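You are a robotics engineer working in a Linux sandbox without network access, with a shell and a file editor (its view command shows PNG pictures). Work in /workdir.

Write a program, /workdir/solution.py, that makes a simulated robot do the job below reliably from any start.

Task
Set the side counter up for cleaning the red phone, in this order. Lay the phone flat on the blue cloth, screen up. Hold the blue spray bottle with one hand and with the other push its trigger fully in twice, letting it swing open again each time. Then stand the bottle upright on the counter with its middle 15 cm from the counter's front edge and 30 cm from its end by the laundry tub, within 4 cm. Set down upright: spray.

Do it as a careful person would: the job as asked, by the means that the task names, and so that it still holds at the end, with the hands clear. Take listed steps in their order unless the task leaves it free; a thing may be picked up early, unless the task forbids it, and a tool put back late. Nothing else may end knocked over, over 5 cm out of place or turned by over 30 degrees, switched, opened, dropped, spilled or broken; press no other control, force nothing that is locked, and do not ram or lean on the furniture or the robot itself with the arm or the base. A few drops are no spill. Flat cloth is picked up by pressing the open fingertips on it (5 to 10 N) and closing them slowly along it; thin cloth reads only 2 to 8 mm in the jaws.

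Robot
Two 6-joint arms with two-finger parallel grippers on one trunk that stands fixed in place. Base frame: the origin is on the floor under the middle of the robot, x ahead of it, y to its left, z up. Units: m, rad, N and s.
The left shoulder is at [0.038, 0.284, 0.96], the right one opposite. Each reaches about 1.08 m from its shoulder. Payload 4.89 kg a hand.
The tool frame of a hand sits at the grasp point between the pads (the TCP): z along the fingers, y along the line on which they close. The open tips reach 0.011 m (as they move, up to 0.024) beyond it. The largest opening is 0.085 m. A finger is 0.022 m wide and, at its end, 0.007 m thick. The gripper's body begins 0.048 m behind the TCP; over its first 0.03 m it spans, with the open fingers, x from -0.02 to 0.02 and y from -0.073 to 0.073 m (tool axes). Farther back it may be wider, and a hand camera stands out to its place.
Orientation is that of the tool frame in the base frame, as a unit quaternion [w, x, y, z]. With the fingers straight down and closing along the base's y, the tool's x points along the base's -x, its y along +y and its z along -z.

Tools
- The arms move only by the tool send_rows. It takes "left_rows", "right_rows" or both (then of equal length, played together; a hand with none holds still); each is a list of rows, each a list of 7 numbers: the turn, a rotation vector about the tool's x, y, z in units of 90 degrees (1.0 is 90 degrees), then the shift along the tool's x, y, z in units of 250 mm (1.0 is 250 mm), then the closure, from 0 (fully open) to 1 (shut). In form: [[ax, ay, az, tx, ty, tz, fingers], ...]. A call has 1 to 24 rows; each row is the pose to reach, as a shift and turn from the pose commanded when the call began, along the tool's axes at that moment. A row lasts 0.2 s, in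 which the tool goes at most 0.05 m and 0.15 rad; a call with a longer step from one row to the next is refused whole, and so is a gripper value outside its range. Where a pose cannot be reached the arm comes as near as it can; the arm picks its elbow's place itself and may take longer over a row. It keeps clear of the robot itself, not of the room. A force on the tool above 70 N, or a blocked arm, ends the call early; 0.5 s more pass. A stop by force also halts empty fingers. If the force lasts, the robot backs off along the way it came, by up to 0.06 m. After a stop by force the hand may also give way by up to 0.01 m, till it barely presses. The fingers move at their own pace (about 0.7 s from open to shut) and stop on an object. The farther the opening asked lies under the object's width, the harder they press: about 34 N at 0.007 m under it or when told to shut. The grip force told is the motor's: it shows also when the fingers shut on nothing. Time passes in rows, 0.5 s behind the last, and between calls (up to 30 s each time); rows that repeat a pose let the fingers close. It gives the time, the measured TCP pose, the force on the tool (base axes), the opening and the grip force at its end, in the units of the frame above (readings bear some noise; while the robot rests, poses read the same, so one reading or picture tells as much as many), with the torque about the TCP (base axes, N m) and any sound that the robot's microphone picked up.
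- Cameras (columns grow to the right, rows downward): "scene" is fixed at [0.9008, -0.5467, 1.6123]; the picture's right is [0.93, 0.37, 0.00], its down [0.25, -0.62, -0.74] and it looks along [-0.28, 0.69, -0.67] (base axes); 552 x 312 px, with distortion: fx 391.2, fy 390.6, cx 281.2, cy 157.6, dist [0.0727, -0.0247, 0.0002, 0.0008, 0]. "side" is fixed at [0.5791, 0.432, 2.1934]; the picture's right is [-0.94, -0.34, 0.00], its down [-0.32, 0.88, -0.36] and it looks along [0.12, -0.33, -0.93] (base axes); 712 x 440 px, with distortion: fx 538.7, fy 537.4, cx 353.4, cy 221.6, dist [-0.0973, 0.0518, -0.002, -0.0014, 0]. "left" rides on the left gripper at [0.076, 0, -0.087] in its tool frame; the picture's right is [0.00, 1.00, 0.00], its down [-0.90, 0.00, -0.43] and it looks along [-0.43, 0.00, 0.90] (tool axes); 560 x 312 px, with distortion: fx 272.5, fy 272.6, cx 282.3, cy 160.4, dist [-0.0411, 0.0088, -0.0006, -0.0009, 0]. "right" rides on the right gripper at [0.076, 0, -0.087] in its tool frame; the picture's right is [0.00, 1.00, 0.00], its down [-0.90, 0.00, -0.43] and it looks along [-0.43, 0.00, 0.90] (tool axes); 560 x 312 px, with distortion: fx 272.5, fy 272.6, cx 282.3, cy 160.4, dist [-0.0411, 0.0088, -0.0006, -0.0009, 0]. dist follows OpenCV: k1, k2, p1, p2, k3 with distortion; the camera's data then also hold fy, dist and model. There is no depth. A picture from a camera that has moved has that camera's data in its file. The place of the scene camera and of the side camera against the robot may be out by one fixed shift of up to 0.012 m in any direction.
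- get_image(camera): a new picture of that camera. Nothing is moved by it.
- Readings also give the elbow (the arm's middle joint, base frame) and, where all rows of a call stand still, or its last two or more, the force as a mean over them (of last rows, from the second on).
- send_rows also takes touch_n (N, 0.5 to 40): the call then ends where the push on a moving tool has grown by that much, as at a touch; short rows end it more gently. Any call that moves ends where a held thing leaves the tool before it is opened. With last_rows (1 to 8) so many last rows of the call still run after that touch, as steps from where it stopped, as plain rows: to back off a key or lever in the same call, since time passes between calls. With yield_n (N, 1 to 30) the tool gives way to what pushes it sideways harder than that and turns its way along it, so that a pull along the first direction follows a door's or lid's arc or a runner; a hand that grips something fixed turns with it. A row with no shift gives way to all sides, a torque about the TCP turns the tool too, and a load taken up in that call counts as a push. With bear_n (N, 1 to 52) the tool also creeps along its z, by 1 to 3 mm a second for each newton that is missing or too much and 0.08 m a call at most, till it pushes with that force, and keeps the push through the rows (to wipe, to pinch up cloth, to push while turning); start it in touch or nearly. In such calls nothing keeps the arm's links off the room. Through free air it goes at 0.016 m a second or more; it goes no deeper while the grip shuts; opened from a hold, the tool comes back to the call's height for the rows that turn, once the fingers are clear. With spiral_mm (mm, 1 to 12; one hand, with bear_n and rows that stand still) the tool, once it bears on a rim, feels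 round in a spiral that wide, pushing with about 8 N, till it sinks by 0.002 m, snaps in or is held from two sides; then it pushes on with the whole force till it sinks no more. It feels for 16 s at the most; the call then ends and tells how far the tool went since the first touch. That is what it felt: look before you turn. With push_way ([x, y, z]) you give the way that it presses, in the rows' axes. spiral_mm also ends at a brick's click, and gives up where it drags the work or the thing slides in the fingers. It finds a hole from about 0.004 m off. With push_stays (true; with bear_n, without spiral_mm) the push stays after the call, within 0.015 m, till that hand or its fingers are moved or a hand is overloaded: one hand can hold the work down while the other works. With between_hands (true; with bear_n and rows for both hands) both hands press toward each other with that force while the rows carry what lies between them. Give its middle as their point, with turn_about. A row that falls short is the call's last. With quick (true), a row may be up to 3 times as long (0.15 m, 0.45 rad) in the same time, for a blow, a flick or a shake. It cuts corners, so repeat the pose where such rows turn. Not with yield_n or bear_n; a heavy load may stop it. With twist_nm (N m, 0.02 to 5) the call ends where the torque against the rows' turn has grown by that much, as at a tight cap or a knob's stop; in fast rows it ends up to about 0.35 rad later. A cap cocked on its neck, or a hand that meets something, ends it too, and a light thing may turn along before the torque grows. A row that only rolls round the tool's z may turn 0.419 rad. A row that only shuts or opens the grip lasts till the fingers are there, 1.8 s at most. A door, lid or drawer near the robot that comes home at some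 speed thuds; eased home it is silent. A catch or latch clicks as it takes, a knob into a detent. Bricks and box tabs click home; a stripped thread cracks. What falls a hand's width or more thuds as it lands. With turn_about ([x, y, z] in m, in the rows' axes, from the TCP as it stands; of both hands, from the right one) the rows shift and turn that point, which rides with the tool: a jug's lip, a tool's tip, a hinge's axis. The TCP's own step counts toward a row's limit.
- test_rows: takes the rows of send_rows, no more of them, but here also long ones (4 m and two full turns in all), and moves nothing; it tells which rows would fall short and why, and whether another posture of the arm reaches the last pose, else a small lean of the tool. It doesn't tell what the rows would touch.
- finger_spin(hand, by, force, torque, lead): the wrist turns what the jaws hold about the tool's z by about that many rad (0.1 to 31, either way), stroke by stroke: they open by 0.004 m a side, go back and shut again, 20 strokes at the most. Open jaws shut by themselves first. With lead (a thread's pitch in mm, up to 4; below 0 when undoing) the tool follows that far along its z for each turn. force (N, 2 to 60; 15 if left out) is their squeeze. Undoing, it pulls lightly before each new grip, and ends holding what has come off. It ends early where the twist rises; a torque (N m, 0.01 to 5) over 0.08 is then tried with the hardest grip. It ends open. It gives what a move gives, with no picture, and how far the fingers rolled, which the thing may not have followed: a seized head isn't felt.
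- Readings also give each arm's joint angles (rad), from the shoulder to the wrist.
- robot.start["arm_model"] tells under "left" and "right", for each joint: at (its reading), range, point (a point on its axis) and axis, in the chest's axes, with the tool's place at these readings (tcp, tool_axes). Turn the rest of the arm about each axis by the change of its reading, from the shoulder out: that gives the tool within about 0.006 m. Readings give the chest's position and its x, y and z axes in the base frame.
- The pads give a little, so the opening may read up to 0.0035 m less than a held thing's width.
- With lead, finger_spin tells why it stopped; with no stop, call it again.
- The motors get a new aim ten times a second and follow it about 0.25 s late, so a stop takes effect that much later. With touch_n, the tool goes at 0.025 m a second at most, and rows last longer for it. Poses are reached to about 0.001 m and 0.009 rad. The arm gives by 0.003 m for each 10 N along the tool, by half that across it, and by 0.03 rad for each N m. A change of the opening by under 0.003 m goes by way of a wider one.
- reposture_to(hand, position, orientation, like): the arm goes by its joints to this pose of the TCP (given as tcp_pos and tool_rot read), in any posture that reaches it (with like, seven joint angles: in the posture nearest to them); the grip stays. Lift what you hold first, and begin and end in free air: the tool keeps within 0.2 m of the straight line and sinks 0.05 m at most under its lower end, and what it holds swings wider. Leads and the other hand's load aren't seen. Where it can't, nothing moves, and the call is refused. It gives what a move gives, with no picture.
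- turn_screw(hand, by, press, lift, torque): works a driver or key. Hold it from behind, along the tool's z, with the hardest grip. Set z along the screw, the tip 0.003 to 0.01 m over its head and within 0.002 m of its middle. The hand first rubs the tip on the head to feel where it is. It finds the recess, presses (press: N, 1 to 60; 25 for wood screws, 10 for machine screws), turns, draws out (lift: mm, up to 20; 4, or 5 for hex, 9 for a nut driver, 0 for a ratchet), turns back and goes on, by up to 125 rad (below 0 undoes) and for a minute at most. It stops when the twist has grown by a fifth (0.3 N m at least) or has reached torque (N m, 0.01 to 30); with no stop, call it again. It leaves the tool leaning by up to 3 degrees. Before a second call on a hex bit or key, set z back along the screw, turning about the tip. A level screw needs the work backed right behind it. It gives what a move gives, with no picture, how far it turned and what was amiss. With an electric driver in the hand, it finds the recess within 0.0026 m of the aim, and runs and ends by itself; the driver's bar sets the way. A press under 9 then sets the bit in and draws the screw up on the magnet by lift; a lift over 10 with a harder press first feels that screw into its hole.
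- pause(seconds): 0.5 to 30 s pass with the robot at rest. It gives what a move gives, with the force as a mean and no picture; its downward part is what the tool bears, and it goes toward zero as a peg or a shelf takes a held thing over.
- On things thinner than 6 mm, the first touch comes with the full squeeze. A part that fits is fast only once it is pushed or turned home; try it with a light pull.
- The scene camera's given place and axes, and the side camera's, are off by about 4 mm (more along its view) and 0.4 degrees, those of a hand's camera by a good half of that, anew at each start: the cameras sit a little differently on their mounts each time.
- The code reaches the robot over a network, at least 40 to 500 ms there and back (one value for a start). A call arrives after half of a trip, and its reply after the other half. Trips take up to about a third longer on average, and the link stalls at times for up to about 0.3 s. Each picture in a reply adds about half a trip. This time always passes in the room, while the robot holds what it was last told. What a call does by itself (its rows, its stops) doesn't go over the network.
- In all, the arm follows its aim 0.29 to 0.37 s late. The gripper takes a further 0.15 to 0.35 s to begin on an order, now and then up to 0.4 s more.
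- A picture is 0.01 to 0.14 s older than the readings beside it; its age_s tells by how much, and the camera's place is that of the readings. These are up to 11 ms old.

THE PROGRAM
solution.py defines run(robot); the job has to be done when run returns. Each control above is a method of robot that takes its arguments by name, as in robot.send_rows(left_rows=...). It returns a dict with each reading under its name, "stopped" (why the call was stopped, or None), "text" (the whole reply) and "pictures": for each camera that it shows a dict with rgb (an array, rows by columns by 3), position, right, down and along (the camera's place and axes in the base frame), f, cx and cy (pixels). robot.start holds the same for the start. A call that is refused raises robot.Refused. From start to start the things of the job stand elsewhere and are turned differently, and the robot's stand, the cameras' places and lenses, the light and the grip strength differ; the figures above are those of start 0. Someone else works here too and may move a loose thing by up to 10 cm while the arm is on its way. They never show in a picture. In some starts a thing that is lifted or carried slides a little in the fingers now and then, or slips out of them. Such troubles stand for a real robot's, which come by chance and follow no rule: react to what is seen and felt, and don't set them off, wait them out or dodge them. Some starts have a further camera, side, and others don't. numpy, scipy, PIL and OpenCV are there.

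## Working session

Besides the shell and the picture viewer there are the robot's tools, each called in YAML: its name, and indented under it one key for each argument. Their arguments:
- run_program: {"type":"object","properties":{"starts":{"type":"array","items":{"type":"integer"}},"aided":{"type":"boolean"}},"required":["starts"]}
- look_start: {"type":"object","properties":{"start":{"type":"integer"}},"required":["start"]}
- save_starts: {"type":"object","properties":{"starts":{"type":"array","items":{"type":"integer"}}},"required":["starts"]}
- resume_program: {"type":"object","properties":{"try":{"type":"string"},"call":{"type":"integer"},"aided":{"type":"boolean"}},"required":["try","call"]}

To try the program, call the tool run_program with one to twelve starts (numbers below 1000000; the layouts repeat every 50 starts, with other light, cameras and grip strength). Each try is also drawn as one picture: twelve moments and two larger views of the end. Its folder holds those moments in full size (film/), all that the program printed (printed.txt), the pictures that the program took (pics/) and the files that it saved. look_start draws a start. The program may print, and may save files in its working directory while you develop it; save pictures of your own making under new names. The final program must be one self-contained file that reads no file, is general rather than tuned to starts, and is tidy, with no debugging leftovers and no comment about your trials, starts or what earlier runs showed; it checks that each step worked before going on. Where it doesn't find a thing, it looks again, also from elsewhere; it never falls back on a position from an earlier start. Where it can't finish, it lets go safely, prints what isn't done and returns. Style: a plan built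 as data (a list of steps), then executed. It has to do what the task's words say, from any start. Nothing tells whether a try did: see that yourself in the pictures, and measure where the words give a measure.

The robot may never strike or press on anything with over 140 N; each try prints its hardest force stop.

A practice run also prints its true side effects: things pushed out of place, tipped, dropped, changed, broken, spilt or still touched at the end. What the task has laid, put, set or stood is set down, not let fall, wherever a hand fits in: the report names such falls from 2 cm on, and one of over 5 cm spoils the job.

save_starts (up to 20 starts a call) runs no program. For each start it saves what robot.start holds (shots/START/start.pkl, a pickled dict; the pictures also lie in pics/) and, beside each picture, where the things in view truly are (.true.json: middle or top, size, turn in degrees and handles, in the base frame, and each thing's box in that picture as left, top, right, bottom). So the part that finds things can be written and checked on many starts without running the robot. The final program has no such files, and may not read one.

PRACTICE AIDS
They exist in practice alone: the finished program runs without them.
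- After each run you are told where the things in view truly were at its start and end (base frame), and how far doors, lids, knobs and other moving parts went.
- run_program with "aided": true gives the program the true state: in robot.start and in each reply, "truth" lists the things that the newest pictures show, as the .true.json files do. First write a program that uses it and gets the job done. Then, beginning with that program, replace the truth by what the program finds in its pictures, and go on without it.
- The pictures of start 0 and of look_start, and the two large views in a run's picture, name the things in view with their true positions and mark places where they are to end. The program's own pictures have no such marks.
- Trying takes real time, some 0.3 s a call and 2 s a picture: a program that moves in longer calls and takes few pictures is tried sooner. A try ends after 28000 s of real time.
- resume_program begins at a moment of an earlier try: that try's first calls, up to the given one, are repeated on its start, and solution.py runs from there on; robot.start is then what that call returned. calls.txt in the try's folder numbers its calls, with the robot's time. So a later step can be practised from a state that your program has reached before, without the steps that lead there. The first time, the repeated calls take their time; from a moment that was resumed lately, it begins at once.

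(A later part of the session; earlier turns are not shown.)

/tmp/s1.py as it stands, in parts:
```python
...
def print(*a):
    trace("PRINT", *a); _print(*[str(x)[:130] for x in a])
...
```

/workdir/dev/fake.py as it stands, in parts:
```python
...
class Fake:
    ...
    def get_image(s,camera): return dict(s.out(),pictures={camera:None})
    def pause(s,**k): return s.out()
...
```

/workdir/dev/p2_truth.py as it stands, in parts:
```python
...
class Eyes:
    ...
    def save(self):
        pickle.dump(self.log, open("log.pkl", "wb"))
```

run_program:
  starts: [20,21,22,23,24,25,26,27,28,29]

```text
start 20: the program ran to its end; ended at 557 s after 326 calls; force stops 0; side effects: none; picture: runs/016_start20/film.png
truly, at the start (base frame, m): red phone middle [0.78, 0.051, 0.9], turned -40.0 degrees; screen cloth middle [0.722, -0.116, 0.897]; alcohol spray middle [0.894, 0.192, 1.008], turned -17.0 degrees; alcohol spray trigger middle [0.865, 0.201, 1.076], turned to -0.0 degrees (shut 0.0, open 20.0); side counter top [0.78, 0.18, 0.896], turned 0.0 degrees
truly, at the end (base frame, m): red phone middle [0.72, -0.12, 0.901], turned -39.0 degrees; screen cloth middle [0.722, -0.116, 0.896]; alcohol spray middle [0.749, 0.26, 1.008], turned -103.0 degrees; alcohol spray trigger middle [0.756, 0.29, 1.076], turned to -0.0 degrees (shut 0.0, open 20.0); side counter top [0.78, 0.18, 0.896], turned 0.0 degrees
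truly, parts that move: alcohol spray trigger turns from 0 (shut) to 20 (open) degrees: -0 at the start, -0 to 20 on the way, -0 at the end; third right parts cabinet drawer slides from 0 (shut) to 125 (open) mm: 0 at the start, 0 to 0 on the way, 0 at the end; supply cupboard drawer slides from 0 (shut) to 475 (open) mm: 0 at the start, 0 to 0 on the way, 0 at the end; bottom right parts cabinet drawer slides from 0 (shut) to 125 (open) mm: 0 at the start, 0 to 0 on the way, 0 at the end; second right parts cabinet drawer slides from 0 (shut) to 125 (open) mm: 0 at the start, 0 to 0 on the way, 0 at the end; third third parts cabinet drawer slides from 0 (shut) to 125 (open) mm: 0 at the start, 0 to 0 on the way, 0 at the end; bottom third parts cabinet drawer slides from 0 (shut) to 125 (open) mm: 0 at the start, 0 to 0 on the way, 0 at the end; second third parts cabinet drawer slides from 0 (shut) to 125 (open) mm: 0 at the start, 0 to 0 on the way, 0 at the end
hold the bottle: stopped in row 5 (left hand): the held thing left the tool; the commanded pose is now the measured one
hold the bottle: stopped in row 2 (left hand): the force on the tool changed by as much as was asked; the commanded pose now lies on the row's line, as far along as the tool got
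hold the bottle: stopped in row 4 (left hand): the force on the tool changed by as much as was asked; the commanded pose now lies on the row's line, as far along as the tool got
hold the bottle: stopped in row 4 (left hand): the force on the tool changed by as much as was asked; the commanded pose now lies on the row's line, as far along as the tool got
The job is done.

start 21: the program ran to its end; ended at 327 s after 208 calls; force stops 0; side effects: none; picture: runs/016_start21/film.png
truly, at the start (base frame, m): red phone middle [0.841, 0.111, 0.9], turned 141.0 degrees; screen cloth middle [0.722, -0.216, 0.897]; alcohol spray middle [0.725, -0.037, 1.008], turned -164.0 degrees; alcohol spray trigger middle [0.755, -0.028, 1.076], turned to -0.0 degrees (shut 0.0, open 20.0); side counter top [0.78, 0.08, 0.896], turned 0.0 degrees; measuring jug middle [0.868, 0.37, 0.968], turned 90.0 degrees; antistatic brush middle [0.7, -0.47, 0.903], turned 20.0 degrees
truly, at the end (base frame, m): red phone middle [0.723, -0.218, 0.901], turned 141.0 degrees; screen cloth middle [0.722, -0.216, 0.896]; alcohol spray middle [0.754, 0.158, 1.008], turned -117.0 degrees; alcohol spray trigger middle [0.768, 0.185, 1.076], turned to -0.0 degrees (shut 0.0, open 20.0); side counter top [0.78, 0.08, 0.896], turned 0.0 degrees
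truly, parts that move: alcohol spray trigger turns from 0 (shut) to 20 (open) degrees: -0 at the start, -0 to 20 on the way, -0 at the end; top right parts cabinet drawer slides from 0 (shut) to 125 (open) mm: 0 at the start, 0 to 0 on the way, 0 at the end; second right parts cabinet drawer slides from 0 (shut) to 125 (open) mm: 0 at the start, 0 to 0 on the way, 0 at the end; top third parts cabinet drawer slides from 0 (shut) to 125 (open) mm: 0 at the start, 0 to 0 on the way, 0 at the end; second third parts cabinet drawer slides from 0 (shut) to 125 (open) mm: 0 at the start, 0 to 0 on the way, 0 at the end; supply cupboard drawer slides from 0 (shut) to 475 (open) mm: 0 at the start, 0 to 0 on the way, 0 at the end; third right parts cabinet drawer slides from 0 (shut) to 125 (open) mm: 0 at the start, 0 to 0 on the way, 0 at the end; third third parts cabinet drawer slides from 0 (shut) to 125 (open) mm: 0 at the start, 0 to 0 on the way, 0 at the end
The job is done.

start 22: the program ran to its end; ended at 353 s after 199 calls; force stops 0; side effects: none; picture: runs/016_start22/film.png
truly, at the start (base frame, m): red phone middle [0.853, 0.136, 0.9], turned 112.0 degrees; screen cloth middle [0.722, -0.166, 0.897]; alcohol spray middle [0.885, -0.03, 1.008], turned 34.0 degrees; alcohol spray trigger middle [0.86, -0.047, 1.076], turned to -0.0 degrees (shut 0.0, open 20.0); side counter top [0.78, 0.13, 0.896], turned 0.0 degrees; antistatic brush middle [0.7, -0.42, 0.903], turned 20.0 degrees
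truly, at the end (base frame, m): red phone middle [0.722, -0.164, 0.901], turned 81.0 degrees; screen cloth middle [0.722, -0.166, 0.897]; alcohol spray middle [0.753, 0.211, 1.008], turned 119.0 degrees; alcohol spray trigger middle [0.768, 0.184, 1.076], turned to -0.0 degrees (shut 0.0, open 20.0); side counter top [0.78, 0.13, 0.896], turned 0.0 degrees
truly, parts that move: alcohol spray trigger turns from 0 (shut) to 20 (open) degrees: -0 at the start, -0 to 20 on the way, -0 at the end; supply cupboard drawer slides from 0 (shut) to 475 (open) mm: 0 at the start, 0 to 0 on the way, 0 at the end; third second parts cabinet drawer slides from 0 (shut) to 125 (open) mm: 0 at the start, 0 to 0 on the way, 0 at the end; third third parts cabinet drawer slides from 0 (shut) to 125 (open) mm: 0 at the start, 0 to 0 on the way, 0 at the end; bottom second parts cabinet drawer slides from 0 (shut) to 125 (open) mm: 0 at the start, 0 to 0 on the way, 0 at the end; bottom third parts cabinet drawer slides from 0 (shut) to 125 (open) mm: 0 at the start, 0 to 0 on the way, 0 at the end; second second parts cabinet drawer slides from 0 (shut) to 125 (open) mm: 0 at the start, 0 to 0 on the way, 0 at the end; second third parts cabinet drawer slides from 0 (shut) to 125 (open) mm: 0 at the start, 0 to 0 on the way, 0 at the end
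The job is done.

start 23: the program ran to its end; ended at 370 s after 217 calls; force stops 0; side effects: none; picture: runs/016_start23/film.png
truly, at the start (base frame, m): red phone middle [0.664, 0.065, 0.9], turned 75.0 degrees; screen cloth middle [0.722, -0.166, 0.897]; alcohol spray middle [0.853, -0.003, 1.008], turned -153.0 degrees; alcohol spray trigger middle [0.88, 0.011, 1.076], turned to -0.0 degrees (shut 0.0, open 20.0); side counter top [0.78, 0.13, 0.896], turned 0.0 degrees; measuring jug middle [0.748, 0.42, 0.968], turned 90.0 degrees; antistatic brush middle [0.7, -0.42, 0.903], turned 20.0 degrees
truly, at the end (base frame, m): red phone middle [0.717, -0.166, 0.901], turned 81.0 degrees; screen cloth middle [0.722, -0.167, 0.897]; alcohol spray middle [0.753, 0.206, 1.008], turned -150.0 degrees; alcohol spray trigger middle [0.779, 0.221, 1.076], turned to -0.0 degrees (shut 0.0, open 20.0); side counter top [0.78, 0.13, 0.896], turned 0.0 degrees
truly, parts that move: alcohol spray trigger turns from 0 (shut) to 20 (open) degrees: -0 at the start, -0 to 20 on the way, -0 at the end; supply cupboard drawer slides from 0 (shut) to 475 (open) mm: 0 at the start, 0 to 0 on the way, 0 at the end; third third parts cabinet drawer slides from 0 (shut) to 125 (open) mm: 0 at the start, 0 to 0 on the way, 0 at the end; bottom third parts cabinet drawer slides from 0 (shut) to 125 (open) mm: 0 at the start, 0 to 0 on the way, 0 at the end; second third parts cabinet drawer slides from 0 (shut) to 125 (open) mm: 0 at the start, 0 to 0 on the way, 0 at the end; top stock unit drawer slides from 0 (shut) to 475 (open) mm: 0 at the start, 0 to 0 on the way, 0 at the end; bottom right parts cabinet drawer slides from 0 (shut) to 125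 (open) mm: 0 at the start, 0 to 0 on the way, 0 at the end; third right parts cabinet drawer slides from 0 (shut) to 125 (open) mm: 0 at the start, 0 to 0 on the way, 0 at the end
lay the phone on the cloth: the phone does not come free
lay the phone on the cloth: stopped in row 7 (right hand): the held thing left the tool; the commanded pose is now the measured one
The job is done.

start 24: the program ran to its end; ended at 421 s after 221 calls; force stops 0; side effects: none; picture: runs/016_start24/film.png
truly, at the start (base frame, m): red phone middle [0.65, 0.043, 0.9], turned -178.0 degrees; screen cloth middle [0.722, -0.166, 0.897]; alcohol spray middle [0.766, 0.074, 1.008], turned -16.0 degrees; alcohol spray trigger middle [0.736, 0.083, 1.076], turned to -0.0 degrees (shut 0.0, open 20.0); side counter top [0.78, 0.13, 0.896], turned 0.0 degrees; antistatic brush middle [0.7, -0.42, 0.903], turned 20.0 degrees
truly, at the end (base frame, m): red phone middle [0.722, -0.168, 0.901], turned -159.0 degrees; screen cloth middle [0.722, -0.166, 0.896]; alcohol spray middle [0.752, 0.207, 1.008], turned -108.0 degrees; alcohol spray trigger middle [0.762, 0.236, 1.076], turned to -0.0 degrees (shut 0.0, open 20.0); side counter top [0.78, 0.13, 0.896], turned 0.0 degrees
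truly, parts that move: alcohol spray trigger turns from 0 (shut) to 20 (open) degrees: -0 at the start, -0 to 20 on the way, -0 at the end; supply cupboard drawer slides from 0 (shut) to 475 (open) mm: 0 at the start, 0 to 0 on the way, 0 at the end; top stock unit drawer slides from 0 (shut) to 475 (open) mm: 0 at the start, 0 to 0 on the way, 0 at the end; second stock unit drawer slides from 0 (shut) to 475 (open) mm: 0 at the start, 0 to 0 on the way, 0 at the end; bottom right parts cabinet drawer slides from 0 (shut) to 125 (open) mm: 0 at the start, 0 to 0 on the way, 0 at the end; third right parts cabinet drawer slides from 0 (shut) to 125 (open) mm: 0 at the start, 0 to 0 on the way, 0 at the end; second right parts cabinet drawer slides from 0 (shut) to 125 (open) mm: 0 at the start, 0 to 0 on the way, 0 at the end; top right parts cabinet drawer slides from 0 (shut) to 125 (open) mm: 0 at the start, 0 to 0 on the way, 0 at the end
lay the phone on the cloth: stopped in row 9 (right hand): the held thing left the tool; the commanded pose is now the measured one
The job is done.

start 25: the program ran to its end; ended at 311 s after 165 calls; force stops 0; side effects: none; picture: runs/016_start25/film.png
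truly, at the start (base frame, m): red phone middle [0.7, 0.174, 0.9], turned -36.0 degrees; screen cloth middle [0.722, -0.166, 0.897]; alcohol spray middle [0.935, 0.095, 1.008], turned -155.0 degrees; alcohol spray trigger middle [0.962, 0.108, 1.076], turned to -0.0 degrees (shut 0.0, open 20.0); side counter top [0.78, 0.13, 0.896], turned 0.0 degrees; measuring jug middle [0.731, 0.42, 0.968], turned 90.0 degrees
truly, at the end (base frame, m): red phone middle [0.719, -0.163, 0.901], turned -39.0 degrees; screen cloth middle [0.722, -0.166, 0.896]; alcohol spray middle [0.751, 0.207, 1.008], turned -149.0 degrees; alcohol spray trigger middle [0.777, 0.223, 1.076], turned to -0.0 degrees (shut 0.0, open 20.0); side counter top [0.78, 0.13, 0.896], turned 0.0 degrees
truly, parts that move: alcohol spray trigger turns from 0 (shut) to 20 (open) degrees: -0 at the start, -0 to 20 on the way, -0 at the end; supply cupboard drawer slides from 0 (shut) to 475 (open) mm: 0 at the start, 0 to 0 on the way, 0 at the end; third second parts cabinet drawer slides from 0 (shut) to 125 (open) mm: 0 at the start, 0 to 0 on the way, 0 at the end; bottom second parts cabinet drawer slides from 0 (shut) to 125 (open) mm: 0 at the start, 0 to 0 on the way, 0 at the end; second second parts cabinet drawer slides from 0 (shut) to 125 (open) mm: 0 at the start, 0 to 0 on the way, 0 at the end; third third parts cabinet drawer slides from 0 (shut) to 125 (open) mm: 0 at the start, 0 to 0 on the way, 0 at the end; third left parts cabinet drawer slides from 0 (shut) to 125 (open) mm: 0 at the start, 0 to 0 on the way, 0 at the end; bottom third parts cabinet drawer slides from 0 (shut) to 125 (open) mm: 0 at the start, 0 to 0 on the way, 0 at the end
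The job is done.

start 26: the program ran to its end; ended at 510 s after 303 calls; force stops 0; side effects: none; picture: runs/016_start26/film.png
truly, at the start (base frame, m): red phone middle [0.73, 0.09, 0.9], turned -86.0 degrees; screen cloth middle [0.722, -0.166, 0.897]; alcohol spray middle [0.94, 0.183, 1.008], turned 133.0 degrees; alcohol spray trigger middle [0.961, 0.16, 1.076], turned to -0.0 degrees (shut 0.0, open 20.0); side counter top [0.78, 0.13, 0.896], turned 0.0 degrees; measuring jug middle [0.744, 0.42, 0.968], turned 90.0 degrees; antistatic brush middle [0.7, -0.42, 0.903], turned 20.0 degrees
truly, at the end (base frame, m): red phone middle [0.72, -0.166, 0.901], turned -84.0 degrees; screen cloth middle [0.722, -0.166, 0.897]; alcohol spray middle [0.752, 0.213, 1.008], turned 151.0 degrees; alcohol spray trigger middle [0.779, 0.198, 1.076], turned to -0.0 degrees (shut 0.0, open 20.0); side counter top [0.78, 0.13, 0.896], turned 0.0 degrees
truly, parts that move: alcohol spray trigger turns from 0 (shut) to 20 (open) degrees: -0 at the start, -0 to 20 on the way, -0 at the end; supply cupboard drawer slides from 0 (shut) to 475 (open) mm: 0 at the start, 0 to 0 on the way, 0 at the end; third third parts cabinet drawer slides from 0 (shut) to 125 (open) mm: 0 at the start, 0 to 0 on the way, 0 at the end; bottom third parts cabinet drawer slides from 0 (shut) to 125 (open) mm: 0 at the start, 0 to 0 on the way, 0 at the end; third second parts cabinet drawer slides from 0 (shut) to 125 (open) mm: 0 at the start, 0 to 0 on the way, 0 at the end; second third parts cabinet drawer slides from 0 (shut) to 125 (open) mm: 0 at the start, 0 to 0 on the way, 0 at the end; bottom second parts cabinet drawer slides from 0 (shut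) to 125 (open) mm: 0 at the start, 0 to 0 on the way, 0 at the end; third right parts cabinet drawer slides from 0 (shut) to 125 (open) mm: 0 at the start, 0 to 0 on the way, 0 at the end
lay the phone on the cloth: the phone is not where it was
lay the phone on the cloth: the phone does not come free
hold the bottle: stopped in row 4 (left hand): the force on the tool changed by as much as was asked; the commanded pose now lies on the row's line, as far along as the tool got
stand the bottle in its place: stopped in row 3 (left hand): the force on the tool changed by as much as was asked; the commanded pose now lies on the row's line, as far along as the tool got
stand the bottle in its place: stopped in row 3 (left hand): the force on the tool changed by as much as was asked; the commanded pose now lies on the row's line, as far along as the tool got
The job is done.

start 27: the program ran to its end; ended at 250 s after 148 calls; force stops 0; side effects: none; picture: runs/016_start27/film.png
truly, at the start (base frame, m): red phone middle [0.666, 0.043, 0.9], turned -122.0 degrees; screen cloth middle [0.722, -0.116, 0.897]; alcohol spray middle [0.94, 0.269, 1.008], turned 173.0 degrees; alcohol spray trigger middle [0.971, 0.265, 1.076], turned to -0.0 degrees (shut 0.0, open 20.0); side counter top [0.78, 0.18, 0.896], turned 0.0 degrees; antistatic brush middle [0.7, -0.37, 0.903], turned 20.0 degrees; measuring jug middle [0.906, 0.47, 0.968], turned 90.0 degrees
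truly, at the end (base frame, m): red phone middle [0.721, -0.117, 0.901], turned -129.0 degrees; screen cloth middle [0.722, -0.116, 0.896]; alcohol spray middle [0.757, 0.262, 1.008], turned 148.0 degrees; alcohol spray trigger middle [0.783, 0.245, 1.076], turned to -0.0 degrees (shut 0.0, open 20.0); side counter top [0.78, 0.18, 0.896], turned 0.0 degrees
truly, parts that move: alcohol spray trigger turns from 0 (shut) to 20 (open) degrees: -0 at the start, -0 to 20 on the way, -0 at the end; supply cupboard drawer slides from 0 (shut) to 475 (open) mm: 0 at the start, 0 to 0 on the way, 0 at the end; top stock unit drawer slides from 0 (shut) to 475 (open) mm: 0 at the start, 0 to 0 on the way, 0 at the end; third right parts cabinet drawer slides from 0 (shut) to 125 (open) mm: 0 at the start, 0 to 0 on the way, 0 at the end; bottom right parts cabinet drawer slides from 0 (shut) to 125 (open) mm: 0 at the start, 0 to 0 on the way, 0 at the end; third third parts cabinet drawer slides from 0 (shut) to 125 (open) mm: 0 at the start, 0 to 0 on the way, 0 at the end; second right parts cabinet drawer slides from 0 (shut) to 125 (open) mm: 0 at the start, 0 to 0 on the way, 0 at the end; bottom third parts cabinet drawer slides from 0 (shut) to 125 (open) mm: 0 at the start, 0 to 0 on the way, 0 at the end
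The job is done.

start 28: the program ran to its end; ended at 390 s after 219 calls; force stops 0; side effects: screen spray tipped; picture: runs/016_start28/film.png
truly, at the start (base frame, m): red phone middle [0.885, 0.175, 0.9], turned -174.0 degrees; screen cloth middle [0.722, -0.216, 0.897]; alcohol spray middle [0.754, 0.058, 1.008], turned -51.0 degrees; alcohol spray trigger middle [0.734, 0.081, 1.076], turned to -0.0 degrees (shut 0.0, open 20.0); side counter top [0.78, 0.08, 0.896], turned 0.0 degrees; measuring jug middle [0.812, 0.37, 0.968], turned 90.0 degrees
truly, at the end (base frame, m): red phone middle [0.885, 0.175, 0.9], turned -174.0 degrees; screen cloth middle [0.722, -0.216, 0.897]; alcohol spray middle [0.996, -0.138, 0.919], turned -123.0 degrees; alcohol spray trigger middle [1.07, -0.149, 0.914], turned to -0.0 degrees (shut 0.0, open 20.0); side counter top [0.78, 0.08, 0.896], turned 0.0 degrees
truly, parts that move: alcohol spray trigger turns from 0 (shut) to 20 (open) degrees: -0 at the start, -0 to -0 on the way, -0 at the end; second right parts cabinet drawer slides from 0 (shut) to 125 (open) mm: 0 at the start, 0 to 5.7 on the way, 5.7 at the end; top right parts cabinet drawer slides from 0 (shut) to 125 (open) mm: 0 at the start, 0 to 0 on the way, 0 at the end; third right parts cabinet drawer slides from 0 (shut) to 125 (open) mm: 0 at the start, 0 to 0 on the way, 0 at the end; second third parts cabinet drawer slides from 0 (shut) to 125 (open) mm: 0 at the start, 0 to 0 on the way, 0 at the end; top third parts cabinet drawer slides from 0 (shut) to 125 (open) mm: 0 at the start, 0 to 0 on the way, 0 at the end; third third parts cabinet drawer slides from 0 (shut) to 125 (open) mm: 0 at the start, 0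 to 0 on the way, 0 at the end; supply cupboard drawer slides from 0 (shut) to 475 (open) mm: 0 at the start, 0 to 0 on the way, 0 at the end
lay the phone on the cloth: stopped in row 7 (right hand): the force on the tool changed by as much as was asked; the commanded pose now lies on the row's line, as far along as the tool got
look the counter over, hands clear: not seen: bottle
look the counter over, hands clear: not seen: bottle
stand the bottle up if it has fallen: the bottle is not where it was
look the counter over, hands clear: not seen: bottle
look the counter over, hands clear: not seen: bottle
stand the bottle up if it has fallen: the bottle is not where it was
look the counter over, hands clear: not seen: bottle
look the counter over, hands clear: not seen: bottle
stand the bottle up if it has fallen: the bottle is not where it was
look the counter over, hands clear: not seen: bottle
look the counter over, hands clear: not seen: bottle
stand the bottle up if it has fallen: the bottle is not where it was
look the counter over, hands clear: not seen: bottle
Not done: stand the bottle up if it has fallen; lay the phone on the cloth; hold the bottle; push the trigger fully in twice; stand the bottle in its place

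start 29: the program ran to its end; ended at 250 s after 159 calls; force stops 0; side effects: none; picture: runs/016_start29/film.png
truly, at the start (base frame, m): red phone middle [0.758, -0.052, 0.9], turned 164.0 degrees; screen cloth middle [0.722, -0.216, 0.897]; alcohol spray middle [0.668, 0.089, 1.008], turned 13.0 degrees; alcohol spray trigger middle [0.638, 0.082, 1.076], turned to -0.0 degrees (shut 0.0, open 20.0); side counter top [0.78, 0.08, 0.896], turned 0.0 degrees; measuring jug middle [0.815, 0.37, 0.968], turned 90.0 degrees
truly, at the end (base frame, m): red phone middle [0.717, -0.214, 0.901], turned 172.0 degrees; screen cloth middle [0.722, -0.216, 0.896]; alcohol spray middle [0.746, 0.154, 1.008], turned 102.0 degrees; alcohol spray trigger middle [0.753, 0.124, 1.076], turned to -0.0 degrees (shut 0.0, open 20.0); side counter top [0.78, 0.08, 0.896], turned 0.0 degrees
truly, parts that move: alcohol spray trigger turns from 0 (shut) to 20 (open) degrees: -0 at the start, -0 to 20 on the way, -0 at the end; supply cupboard drawer slides from 0 (shut) to 475 (open) mm: 0 at the start, 0 to 0 on the way, 0 at the end; third right parts cabinet drawer slides from 0 (shut) to 125 (open) mm: 0 at the start, 0 to 0 on the way, 0 at the end; bottom right parts cabinet drawer slides from 0 (shut) to 125 (open) mm: 0 at the start, 0 to 0 on the way, 0 at the end; third third parts cabinet drawer slides from 0 (shut) to 125 (open) mm: 0 at the start, 0 to 0 on the way, 0 at the end; second right parts cabinet drawer slides from 0 (shut) to 125 (open) mm: 0 at the start, 0 to 0 on the way, 0 at the end; bottom third parts cabinet drawer slides from 0 (shut) to 125 (open) mm: 0 at the start, 0 to 0 on the way, 0 at the end; second third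 parts cabinet drawer slides from 0 (shut) to 125 (open) mm: 0 at the start, 0 to 0 on the way, 0 at the end
The job is done.
```

View /workdir/runs/016_start28/film.png

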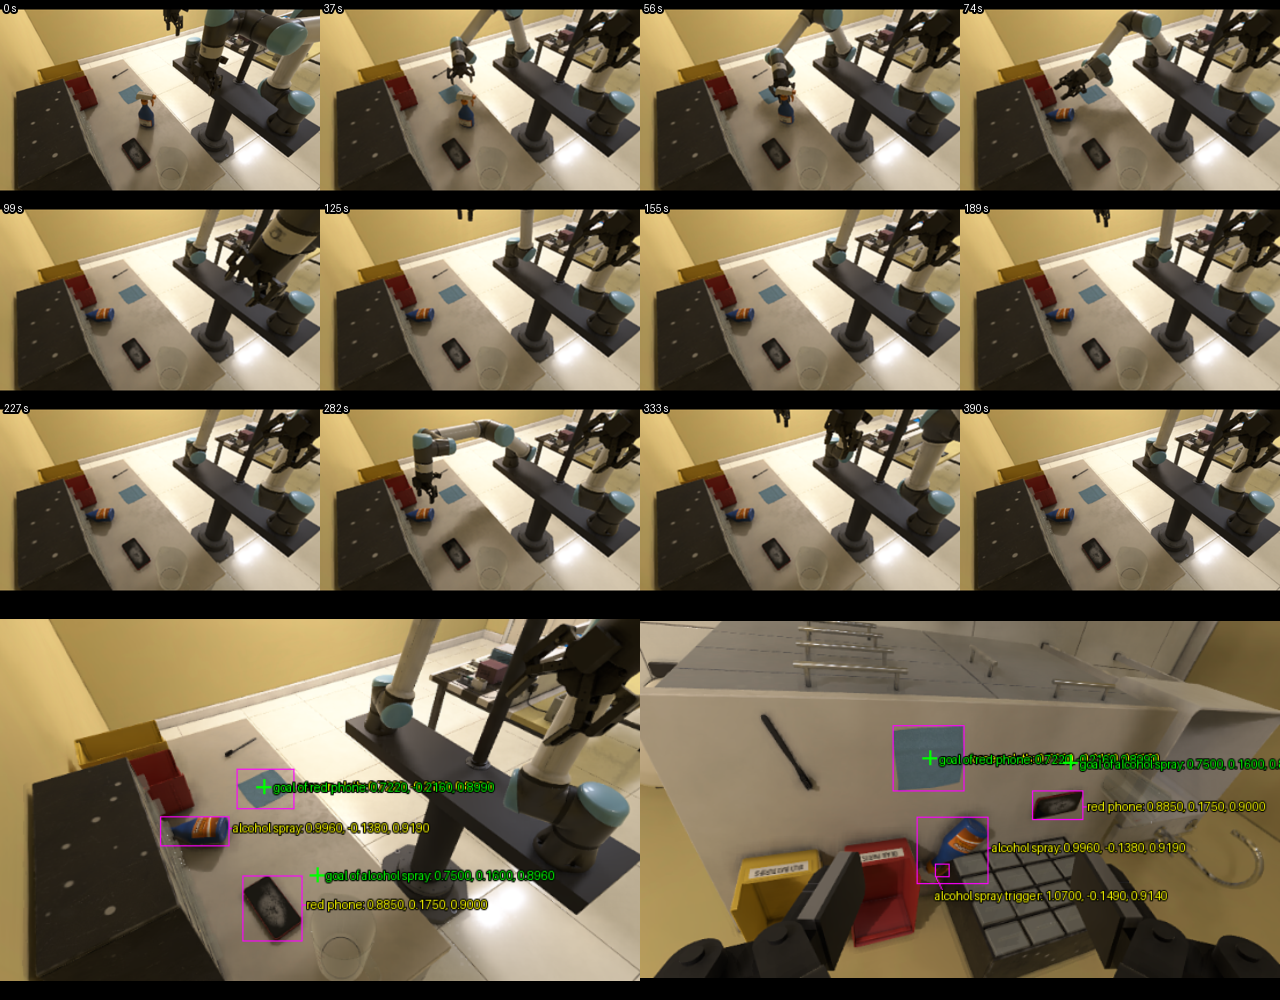

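```bash
cd /workdir && cp solution.py dev/solution_016.py; ls runs/016_start28 runs/016_start28/film; ls runs/016_start28/pics | grep png | head -30 | tr '\n' ' '; sed -n 1,62p runs/016_start28/calls.txt | cut -c1-170
```

```text
runs/016_start28:
calls.txt
film
film.png
pics
printed.txt
solution.py

runs/016_start28/film:
00_0s.png
01_37s.png
02_56s.png
03_74s.png
04_99s.png
05_125s.png
06_155s.png
07_189s.png
08_227s.png
09_282s.png
10_333s.png
11_390s.png
000_left.png 000_right.png 000_scene.png 000_side.png 002_left.png 004_right.png 007_left.png 009_right.png 011_left.png 014_right.png 017_right.png 020_right.png 024_right.png 026_right.png 028_right.png 048_left.png 049_right.png 053_right.png 055_left.png 058_right.png 060_left.png 063_left.png 065_right.png 067_left.png 070_right.png 072_left.png 074_right.png 077_left.png 079_right.png 081_left.png 1 1.6 s send_rows
2 1.7 s get_image
3 3.5 s send_rows
4 3.6 s get_image
5 5.4 s send_rows
6 5.5 s get_image
7 7.3 s send_rows
8 7.4 s get_image
9 9.4 s send_rows
10 9.5 s get_image
11 11.6 s send_rows
12 11.7 s get_image
13 36.6 s send_rows
14 36.6 s get_image
15 38.3 s send_rows
16 39.2 s send_rows
17 39.3 s get_image
18 41.1 s send_rows
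19 42.0 s send_rows
20 42.1 s get_image
21 44.0 s send_rows
22 44.1 s get_image
23 46.1 s send_rows
24 46.2 s get_image
25 48.3 s send_rows
26 49.8 s pause
27 51.6 s send_rows
28 55.5 s send_rows
29 57.1 s pause
30 59.7 s send_rows
31 62.6 s send_rows
32 65.3 s send_rows
33 68.0 s send_rows
34 70.2 s send_rows
35 72.3 s pause
36 74.2 s send_rows
37 76.9 s send_rows
38 77.9 s send_rows
39 77.9 s get_image
40 78.1 s get_image
41 84.5 s send_rows
42 86.7 s send_rows
43 86.8 s get_image
44 88.9 s send_rows
45 89.0 s get_image
46 91.1 s send_rows
47 91.2 s get_image
48 93.3 s send_rows
49 93.3 s get_image
50 98.8 s send_rows
51 98.8 s get_image
52 100.6 s send_rows
53 100.7 s get_image
54 103.0 s send_rows
55 103.0 s get_image
56 105.3 s send_rows
57 105.4 s get_image
58 107.5 s send_rows
59 107.6 s get_image
60 109.7 s send_rows
61 109.8 s get_image
62 116.7 s send_rows
```

```bash
cd /workdir && ls runs/016_start28/pics | head -70 | tr '\n' ' '; python - <<'E'
from PIL import Image
import glob
r='/workdir/runs/016_start28/'
fs=[r+'film/02_56s.png',r+'film/03_74s.png']+[r+'pics/'+n for n in ('026_right.png','028_right.png','048_left.png','049_right.png')]
ims=[Image.open(f).convert('RGB').resize((560,315)) for f in fs]
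o=Image.new('RGB',(1120,945))
for i,m in enumerate(ims): o.paste(m,(i%2*560,i//2*315))
o.save('/tmp/a.png')
E
```

```text
000_left.json 000_left.png 000_right.json 000_right.png 000_scene.json 000_scene.png 000_side.json 000_side.png 002_left.json 002_left.png 004_right.json 004_right.png 007_left.json 007_left.png 009_right.json 009_right.png 011_left.json 011_left.png 014_right.json 014_right.png 017_right.json 017_right.png 020_right.json 020_right.png 024_right.json 024_right.png 026_right.json 026_right.png 028_right.json 028_right.png 048_left.json 048_left.png 049_right.json 049_right.png 053_right.json 053_right.png 055_left.json 055_left.png 058_right.json 058_right.png 060_left.json 060_left.png 063_left.json 063_left.png 065_right.json 065_right.png 067_left.json 067_left.png 070_right.json 070_right.png 072_left.json 072_left.png 074_right.json 074_right.png 077_left.json 077_left.png 079_right.json 079_right.png 081_left.json 081_left.png 083_right.json 083_right.png 086_left.json 086_left.png 088_right.json 088_right.png 092_right.json 092_right.png 096_left.json 096_left.png 
```

View /tmp/a.png

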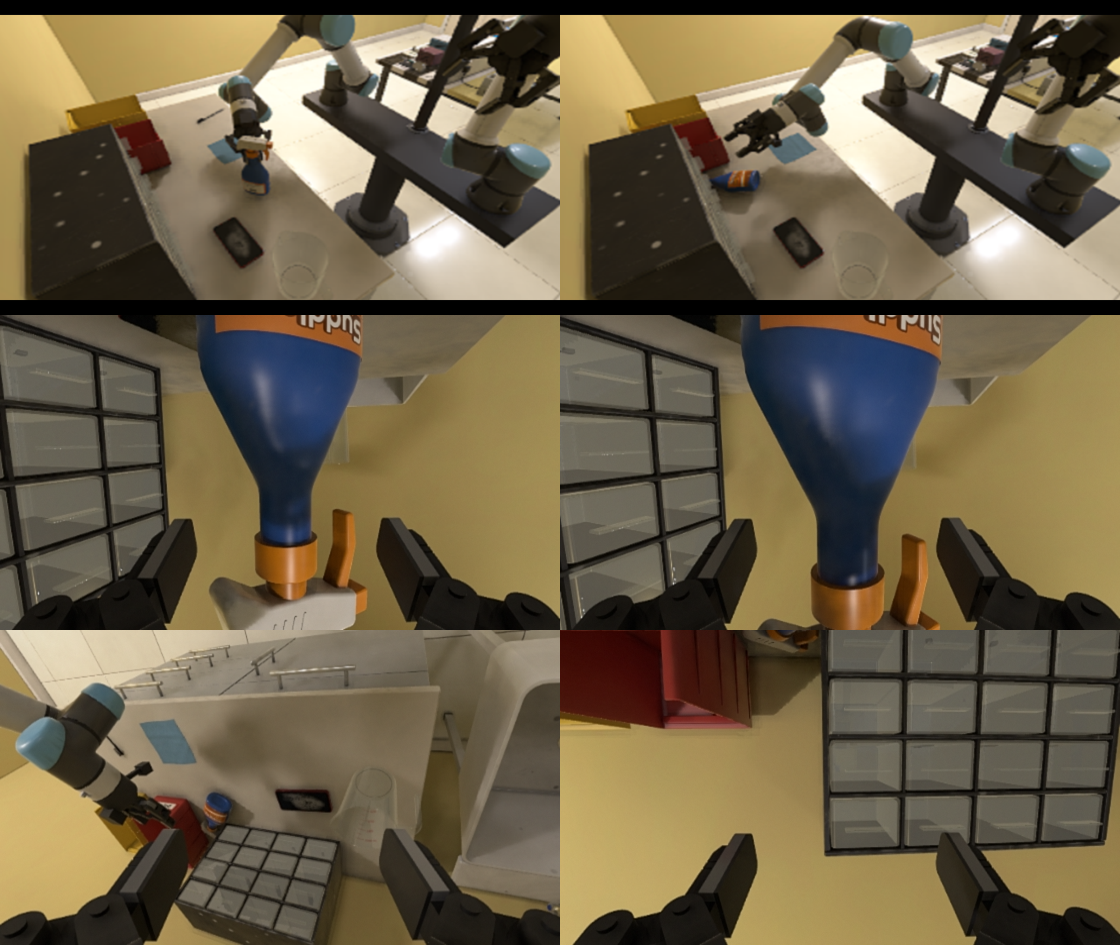

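```bash
cd /workdir && cat > solution.py <<'E'
import numpy as np
def run(robot):
    s = robot.start
    h = "right"
    print(s.get("text", "")[:600])
    print({k: s[k] for k in s if k.startswith(h) and "joint" not in k})
    for c in ("left", "right", "side", "scene"):
        try: r = robot.get_image(camera=c)
        except robot.Refused: continue
        print(c, [(t["name"], t["centre"], t.get("yaw"), t.get("tilt")) for t in r.get("truth", []) if t["name"] == "alcohol spray"])
E
```

```text
(no output)
```

resume_program:
  try: "016_start28"
  call: 33
  aided: true

```text
start 28: the program ran to its end; ended at 68 s after 4 calls; force stops 0; side effects: screen spray is still touched; picture: runs/017_start28/film.png
truly, at the start (base frame, m): red phone middle [0.885, 0.175, 0.9], turned -174.0 degrees; screen cloth middle [0.722, -0.216, 0.897]; alcohol spray middle [0.754, 0.058, 1.008], turned -51.0 degrees; alcohol spray trigger middle [0.734, 0.081, 1.076], turned to -0.0 degrees (shut 0.0, open 20.0); side counter top [0.78, 0.08, 0.896], turned 0.0 degrees; measuring jug middle [0.812, 0.37, 0.968], turned 90.0 degrees
truly, at the end (base frame, m): red phone middle [0.885, 0.175, 0.9], turned -174.0 degrees; screen cloth middle [0.722, -0.216, 0.897]; alcohol spray middle [0.907, -0.08, 1.04], turned -106.0 degrees; alcohol spray trigger middle [0.915, -0.051, 1.108], turned to -0.0 degrees (shut 0.0, open 20.0); side counter top [0.78, 0.08, 0.896], turned 0.0 degrees; second right parts cabinet drawer middle [1.105, -0.076, 1.071], slid to 0.0 (shut 0.0, open 0.125); top right parts cabinet drawer middle [1.105, -0.076, 1.144], slid to 0.0 (shut 0.0, open 0.125); third right parts cabinet drawer middle [1.105, -0.076, 0.998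], slid to 0.0 (shut 0.0, open 0.125); new charging board middle [1.107, 0.021, 1.055], turned 0.0 degrees; second third parts cabinet drawer middle [1.105, 0.021, 1.071], slid to 0.0 (shut 0.0, open 0.125); top third parts cabinet drawer middle [1.105, 0.021, 1.144], slid to 0.0 (shut 0.0, open 0.125); third third parts cabinet drawer middle [1.105, 0.021, 0.998], slid to 0.0 (shut 0.0, open 0.125); bottom right parts cabinet drawer middle [1.105, -0.076, 0.925], slid to 0.0 (shut 0.0, open 0.125); bottom third parts cabinet drawer middle [1.105, 0.021, 0.925], slid to 0.0 (shut 0.0, open 0.125); new charging board middle [1.107, 0.118, 1.055], turned 0.0 degrees; second second parts cabinet drawer middle [1.105, 0.118, 1.071], slid to 0.0 (shut 0.0, open 0.125)
truly, parts that move: alcohol spray trigger turns from 0 (shut) to 20 (open) degrees: -0 at the start, -0 to -0 on the way, -0 at the end; second right parts cabinet drawer slides from 0 (shut) to 125 (open) mm: 0 at the start, 0 to 0 on the way, 0 at the end; top right parts cabinet drawer slides from 0 (shut) to 125 (open) mm: 0 at the start, 0 to 0 on the way, 0 at the end; third right parts cabinet drawer slides from 0 (shut) to 125 (open) mm: 0 at the start, 0 to 0 on the way, 0 at the end; second third parts cabinet drawer slides from 0 (shut) to 125 (open) mm: 0 at the start, 0 to 0 on the way, 0 at the end; top third parts cabinet drawer slides from 0 (shut) to 125 (open) mm: 0 at the start, 0 to 0 on the way, 0 at the end; third third parts cabinet drawer slides from 0 (shut) to 125 (open) mm: 0 at the start, 0 to 0 on the way, 0 at the end; supply cupboard drawer slides from 0 (shut) to 475 (open) mm: 0 at the start, 0 to 0 on the way, 0 at the end
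t: 67.8
left_tcp_pos: [0.4936, 0.361, 1.3625]
left_tool_rot: [0.122, 0.066, 0.973, -0.187]
left_wrist_force: [-0.1, 0.0, -0.5]
left_moment: [-0.02, -0.01, -0.04]
left_grip_width: 0.0851
left_gripper_force: 0.2
left_joint angles: [-0.442, -0.185, 0.0, 1.222, 1.07, 1.122, -0.569]
left_elbow: [-0.0094, 0.3786, 1.3764]
right_tcp_pos: [0.896, -0.09, 1.0793]
right_tool_rot: [0.583, -0.1, 0.803, 0.075]
right_wrist_force: [0.5, 0.2, -5.2]
right_moment: [-0.03, 0.02, 0.0]
right_grip_width: 0.028
right_gripper_force: 43.8
right_joint angles: [0.218, 0.764, 0.0, 1.365, 3.386, 1.539, -0.007]
right_elbow: 
{'right_tcp_pos': [0.896, -0.09, 1.0793], 'right_tool_rot': [0.583, -0.1, 0.803, 0.075], 'right_wrist_force': [0.5, 0.2, -5.2], 'right_moment': [-0.03, 0.02, 0.0], 'right_grip_width': 0.028, 'right_gripper_force': 43.8, 'right_elbow': [0.3481, -0.353, 1.2676]}
left [('alcohol spray', [0.907, -0.08, 1.04], -106.0, 0)]
right [('alcohol spray', [0.906, -0.08, 1.04], -106.0, 0)]
side [('alcohol spray', [0.906, -0.08, 1.04], -106.0, 0)]
scene [('alcohol spray', [0.907, -0.08, 1.04], -106.0, 0)]
```

resume_program:
  try: "016_start28"
  call: 34
  aided: true

```text
start 28: the program ran to its end; ended at 71 s after 4 calls; force stops 0; side effects: screen spray is still touched; picture: runs/018_start28/film.png
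truly, at the start (base frame, m): red phone middle [0.885, 0.175, 0.9], turned -174.0 degrees; screen cloth middle [0.722, -0.216, 0.897]; alcohol spray middle [0.754, 0.058, 1.008], turned -51.0 degrees; alcohol spray trigger middle [0.734, 0.081, 1.076], turned to -0.0 degrees (shut 0.0, open 20.0); side counter top [0.78, 0.08, 0.896], turned 0.0 degrees; measuring jug middle [0.812, 0.37, 0.968], turned 90.0 degrees
truly, at the end (base frame, m): red phone middle [0.885, 0.175, 0.9], turned -174.0 degrees; screen cloth middle [0.722, -0.216, 0.897]; alcohol spray middle [0.944, -0.115, 1.039], turned -121.0 degrees; alcohol spray trigger middle [0.96, -0.089, 1.107], turned to -0.0 degrees (shut 0.0, open 20.0); side counter top [0.78, 0.08, 0.896], turned 0.0 degrees; second right parts cabinet drawer middle [1.105, -0.076, 1.071], slid to 0.0 (shut 0.0, open 0.125); top right parts cabinet drawer middle [1.105, -0.076, 1.144], slid to 0.0 (shut 0.0, open 0.125); third right parts cabinet drawer middle [1.105, -0.076, 0.998], slid to 0.0 (shut 0.0, open 0.125); new charging board middle [1.107, 0.021, 1.055], turned 0.0 degrees; second third parts cabinet drawer middle [1.105, 0.021, 1.071], slid to 0.0 (shut 0.0, open 0.125); top third parts cabinet drawer middle [1.105, 0.021, 1.144], slid to 0.0 (shut 0.0, open 0.125); bottom right parts cabinet drawer middle [1.105, -0.076, 0.925], slid to 0.0 (shut 0.0, open 0.125); third third parts cabinet drawer middle [1.105, 0.021, 0.998], slid to 0.0 (shut 0.0, open 0.125); dead parts bin middle [1.05, -0.31, 0.958], turned -90.0 degrees; bottom third parts cabinet drawer middle [1.105, 0.021, 0.925], slid to 0.0 (shut 0.0, open 0.125); new charging board middle [1.107, 0.118, 1.055], turned 0.0 degrees
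truly, parts that move: alcohol spray trigger turns from 0 (shut) to 20 (open) degrees: -0 at the start, -0 to -0 on the way, -0 at the end; second right parts cabinet drawer slides from 0 (shut) to 125 (open) mm: 0 at the start, 0 to 0 on the way, 0 at the end; top right parts cabinet drawer slides from 0 (shut) to 125 (open) mm: 0 at the start, 0 to 0 on the way, 0 at the end; third right parts cabinet drawer slides from 0 (shut) to 125 (open) mm: 0 at the start, 0 to 0 on the way, 0 at the end; second third parts cabinet drawer slides from 0 (shut) to 125 (open) mm: 0 at the start, 0 to 0 on the way, 0 at the end; top third parts cabinet drawer slides from 0 (shut) to 125 (open) mm: 0 at the start, 0 to 0 on the way, 0 at the end; third third parts cabinet drawer slides from 0 (shut) to 125 (open) mm: 0 at the start, 0 to 0 on the way, 0 at the end; bottom right parts cabinet drawer slides from 0 (shut) to 125 (open) mm: 0 at the start, 0 to 0 on the way, 0 at the end
t: 70.4
left_tcp_pos: [0.4936, 0.361, 1.3625]
left_tool_rot: [0.122, 0.066, 0.973, -0.187]
left_wrist_force: [-0.1, 0.0, -0.5]
left_moment: [-0.02, -0.01, -0.04]
left_grip_width: 0.0851
left_gripper_force: 0.2
left_joint angles: [-0.442, -0.185, 0.0, 1.222, 1.07, 1.122, -0.569]
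left_elbow: [-0.0094, 0.3786, 1.3764]
right_tcp_pos: [0.9314, -0.1223, 1.0781]
right_tool_rot: [0.586, 0.0, 0.81, 0.002]
right_wrist_force: [0.5, 0.3, -5.2]
right_moment: [-0.01, 0.03, 0.0]
right_grip_width: 0.028
right_gripper_force: 43.8
right_joint angles: [0.243, 0.84, 0.0, 1.223, 3.307, 1.798, 0.079]
right_elbow: [
{'right_tcp_pos': [0.9314, -0.1223, 1.0781], 'right_tool_rot': [0.586, 0.0, 0.81, 0.002], 'right_wrist_force': [0.5, 0.3, -5.2], 'right_moment': [-0.01, 0.03, 0.0], 'right_grip_width': 0.028, 'right_gripper_force': 43.8, 'right_elbow': [0.3671, -0.34, 1.2446]}
left [('alcohol spray', [0.944, -0.115, 1.039], -121.0, 0)]
right [('alcohol spray', [0.944, -0.115, 1.039], -121.0, 0)]
side [('alcohol spray', [0.944, -0.115, 1.039], -121.0, 0)]
scene [('alcohol spray', [0.944, -0.115, 1.039], -121.0, 0)]
```

```bash
cd /workdir && cat > solution.py <<'E'
import numpy as np
def run(robot):
    s = robot.start
    h = "right"
    show = lambda r: print(r["t"], r[h+"_wrist_force"], r[h+"_moment"], r[h+"_grip_width"], r[h+"_gripper_force"], r.get("stopped"), [(t["centre"], t.get("yaw"), t.get("tilt")) for t in r.get("truth", []) if t["name"] == "alcohol spray"], [l for l in r.get("text","").split("\n") if "sound" in l or "heard" in l])
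    show(s)
    for i in range(22):
        show(robot.get_image(camera="left"))
E
```

```text
(no output)
```

resume_program:
  try: "016_start28"
  call: 34
  aided: true

```text
start 28: the program crashed; ended at 71 s after 1 calls; force stops 0; side effects: screen spray is still touched; picture: runs/019_start28/film.png
truly, at the start (base frame, m): red phone middle [0.885, 0.175, 0.9], turned -174.0 degrees; screen cloth middle [0.722, -0.216, 0.897]; alcohol spray middle [0.754, 0.058, 1.008], turned -51.0 degrees; alcohol spray trigger middle [0.734, 0.081, 1.076], turned to -0.0 degrees (shut 0.0, open 20.0); side counter top [0.78, 0.08, 0.896], turned 0.0 degrees; measuring jug middle [0.812, 0.37, 0.968], turned 90.0 degrees
truly, at the end (base frame, m): red phone middle [0.885, 0.175, 0.9], turned -174.0 degrees; screen cloth middle [0.722, -0.216, 0.897]; alcohol spray middle [0.944, -0.115, 1.039], turned -121.0 degrees; alcohol spray trigger middle [0.96, -0.089, 1.107], turned to -0.0 degrees (shut 0.0, open 20.0); side counter top [0.78, 0.08, 0.896], turned 0.0 degrees; second right parts cabinet drawer middle [1.105, -0.076, 1.071], slid to 0.0 (shut 0.0, open 0.125); top right parts cabinet drawer middle [1.105, -0.076, 1.144], slid to 0.0 (shut 0.0, open 0.125); third right parts cabinet drawer middle [1.105, -0.076, 0.998], slid to 0.0 (shut 0.0, open 0.125); new charging board middle [1.107, 0.021, 1.055], turned 0.0 degrees; second third parts cabinet drawer middle [1.105, 0.021, 1.071], slid to 0.0 (shut 0.0, open 0.125); top third parts cabinet drawer middle [1.105, 0.021, 1.144], slid to 0.0 (shut 0.0, open 0.125); bottom right parts cabinet drawer middle [1.105, -0.076, 0.925], slid to 0.0 (shut 0.0, open 0.125); third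 third parts cabinet drawer middle [1.105, 0.021, 0.998], slid to 0.0 (shut 0.0, open 0.125); dead parts bin middle [1.05, -0.31, 0.958], turned -90.0 degrees; bottom third parts cabinet drawer middle [1.105, 0.021, 0.925], slid to 0.0 (shut 0.0, open 0.125); new charging board middle [1.107, 0.118, 1.055], turned 0.0 degrees
truly, parts that move: alcohol spray trigger turns from 0 (shut) to 20 (open) degrees: -0 at the start, -0 to -0 on the way, -0 at the end; second right parts cabinet drawer slides from 0 (shut) to 125 (open) mm: 0 at the start, 0 to 0 on the way, 0 at the end; top right parts cabinet drawer slides from 0 (shut) to 125 (open) mm: 0 at the start, 0 to 0 on the way, 0 at the end; third right parts cabinet drawer slides from 0 (shut) to 125 (open) mm: 0 at the start, 0 to 0 on the way, 0 at the end; second third parts cabinet drawer slides from 0 (shut) to 125 (open) mm: 0 at the start, 0 to 0 on the way, 0 at the end; top third parts cabinet drawer slides from 0 (shut) to 125 (open) mm: 0 at the start, 0 to 0 on the way, 0 at the end; third third parts cabinet drawer slides from 0 (shut) to 125 (open) mm: 0 at the start, 0 to 0 on the way, 0 at the end; bottom right parts cabinet drawer slides from 0 (shut) to 125 (open) mm: 0 at the start, 0 to 0 on the way, 0 at the end
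70.4 [0.5, 0.3, -5.2] [-0.01, 0.03, 0.0] 0.028 43.8 None [([0.944, -0.115, 1.039], -121.0, 0)] []
Traceback (most recent call last):
  File "solution.py", line 8, in run
    show(robot.get_image(camera="left"))
    ~~~~^^^^^^^^^^^^^^^^^^^^^^^^^^^^^^^^
  File "solution.py", line 5, in <lambda>
    show = lambda r: print(r["t"], r[h+"_wrist_force"], r[h+"_moment"], r[h+"_grip_width"], r[h+"_gripper_force"], r.get("stopped"), [(t["centre"], t.get("yaw"), t.get("tilt")) for t in r.get("truth", []) if t["name"] == "alcohol spray"], [l for l in r.get("text","").split("\n") if "sound" in l or "heard" in l])
                           ~^^^^^
KeyError: 't'
```

```bash
cd /workdir && cat > solution.py <<'E'
import numpy as np
def run(robot):
    s = robot.start
    h = "right"
    print([l for l in s.get("text","").split("\n") if not l.startswith(("left","right","chest"))])
    for i in range(3):
        r = robot.pause(seconds=0.5)
        q = robot.get_image(camera="left")
        print(r["t"], r[h+"_wrist_force"], r[h+"_moment"], r[h+"_grip_width"], r[h+"_gripper_force"], r.get("stopped"), [(t["centre"], t.get("yaw"), t.get("tilt")) for t in q.get("truth", []) if t["name"] == "alcohol spray"], [l for l in r.get("text","").split("\n") if "sound" in l or "heard" in l])
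E
```

```text
(no output)
```

resume_program:
  try: "016_start28"
  call: 34
  aided: true

```text
start 28: the program ran to its end; ended at 74 s after 6 calls; force stops 0; side effects: screen spray is still touched; picture: runs/020_start28/film.png
truly, at the start (base frame, m): red phone middle [0.885, 0.175, 0.9], turned -174.0 degrees; screen cloth middle [0.722, -0.216, 0.897]; alcohol spray middle [0.754, 0.058, 1.008], turned -51.0 degrees; alcohol spray trigger middle [0.734, 0.081, 1.076], turned to -0.0 degrees (shut 0.0, open 20.0); side counter top [0.78, 0.08, 0.896], turned 0.0 degrees; measuring jug middle [0.812, 0.37, 0.968], turned 90.0 degrees
truly, at the end (base frame, m): red phone middle [0.885, 0.175, 0.9], turned -174.0 degrees; screen cloth middle [0.722, -0.216, 0.897]; alcohol spray middle [0.944, -0.115, 1.039], turned -121.0 degrees; alcohol spray trigger middle [0.96, -0.089, 1.107], turned to -0.0 degrees (shut 0.0, open 20.0); side counter top [0.78, 0.08, 0.896], turned 0.0 degrees; second right parts cabinet drawer middle [1.105, -0.076, 1.071], slid to 0.0 (shut 0.0, open 0.125); top right parts cabinet drawer middle [1.105, -0.076, 1.144], slid to 0.0 (shut 0.0, open 0.125); third right parts cabinet drawer middle [1.105, -0.076, 0.998], slid to 0.0 (shut 0.0, open 0.125); second third parts cabinet drawer middle [1.105, 0.021, 1.071], slid to 0.0 (shut 0.0, open 0.125); top third parts cabinet drawer middle [1.105, 0.021, 1.144], slid to 0.0 (shut 0.0, open 0.125); bottom right parts cabinet drawer middle [1.105, -0.076, 0.925], slid to 0.0 (shut 0.0, open 0.125); third third parts cabinet drawer middle [1.105, 0.021, 0.998], slid to 0.0 (shut 0.0, open 0.125); dead parts bin middle [1.05, -0.31, 0.958], turned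 -90.0 degrees; bottom third parts cabinet drawer middle [1.105, 0.021, 0.925], slid to 0.0 (shut 0.0, open 0.125); new charging board middle [1.107, 0.118, 1.055], turned 0.0 degrees; second second parts cabinet drawer middle [1.105, 0.118, 1.071], slid to 0.0 (shut 0.0, open 0.125)
truly, parts that move: alcohol spray trigger turns from 0 (shut) to 20 (open) degrees: -0 at the start, -0 to -0 on the way, -0 at the end; second right parts cabinet drawer slides from 0 (shut) to 125 (open) mm: 0 at the start, 0 to 0 on the way, 0 at the end; top right parts cabinet drawer slides from 0 (shut) to 125 (open) mm: 0 at the start, 0 to 0 on the way, 0 at the end; third right parts cabinet drawer slides from 0 (shut) to 125 (open) mm: 0 at the start, 0 to 0 on the way, 0 at the end; second third parts cabinet drawer slides from 0 (shut) to 125 (open) mm: 0 at the start, 0 to 0 on the way, 0 at the end; top third parts cabinet drawer slides from 0 (shut) to 125 (open) mm: 0 at the start, 0 to 0 on the way, 0 at the end; third third parts cabinet drawer slides from 0 (shut) to 125 (open) mm: 0 at the start, 0 to 0 on the way, 0 at the end; bottom right parts cabinet drawer slides from 0 (shut) to 125 (open) mm: 0 at the start, 0 to 0 on the way, 0 at the end
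['t: 70.4']
71.5 [0.6, 0.1, -4.9] [-0.01, 0.04, -0.01] 0.028 44.0 None [([0.944, -0.115, 1.039], -121.0, 0)] []
72.7 [1.0, 0.3, -5.0] [0.01, 0.05, -0.01] 0.028 44.0 None [([0.944, -0.115, 1.039], -121.0, 0)] []
73.8 [0.5, 0.2, -5.3] [-0.01, 0.01, 0.03] 0.028 43.8 None [([0.944, -0.115, 1.039], -121.0, 0)] []
```

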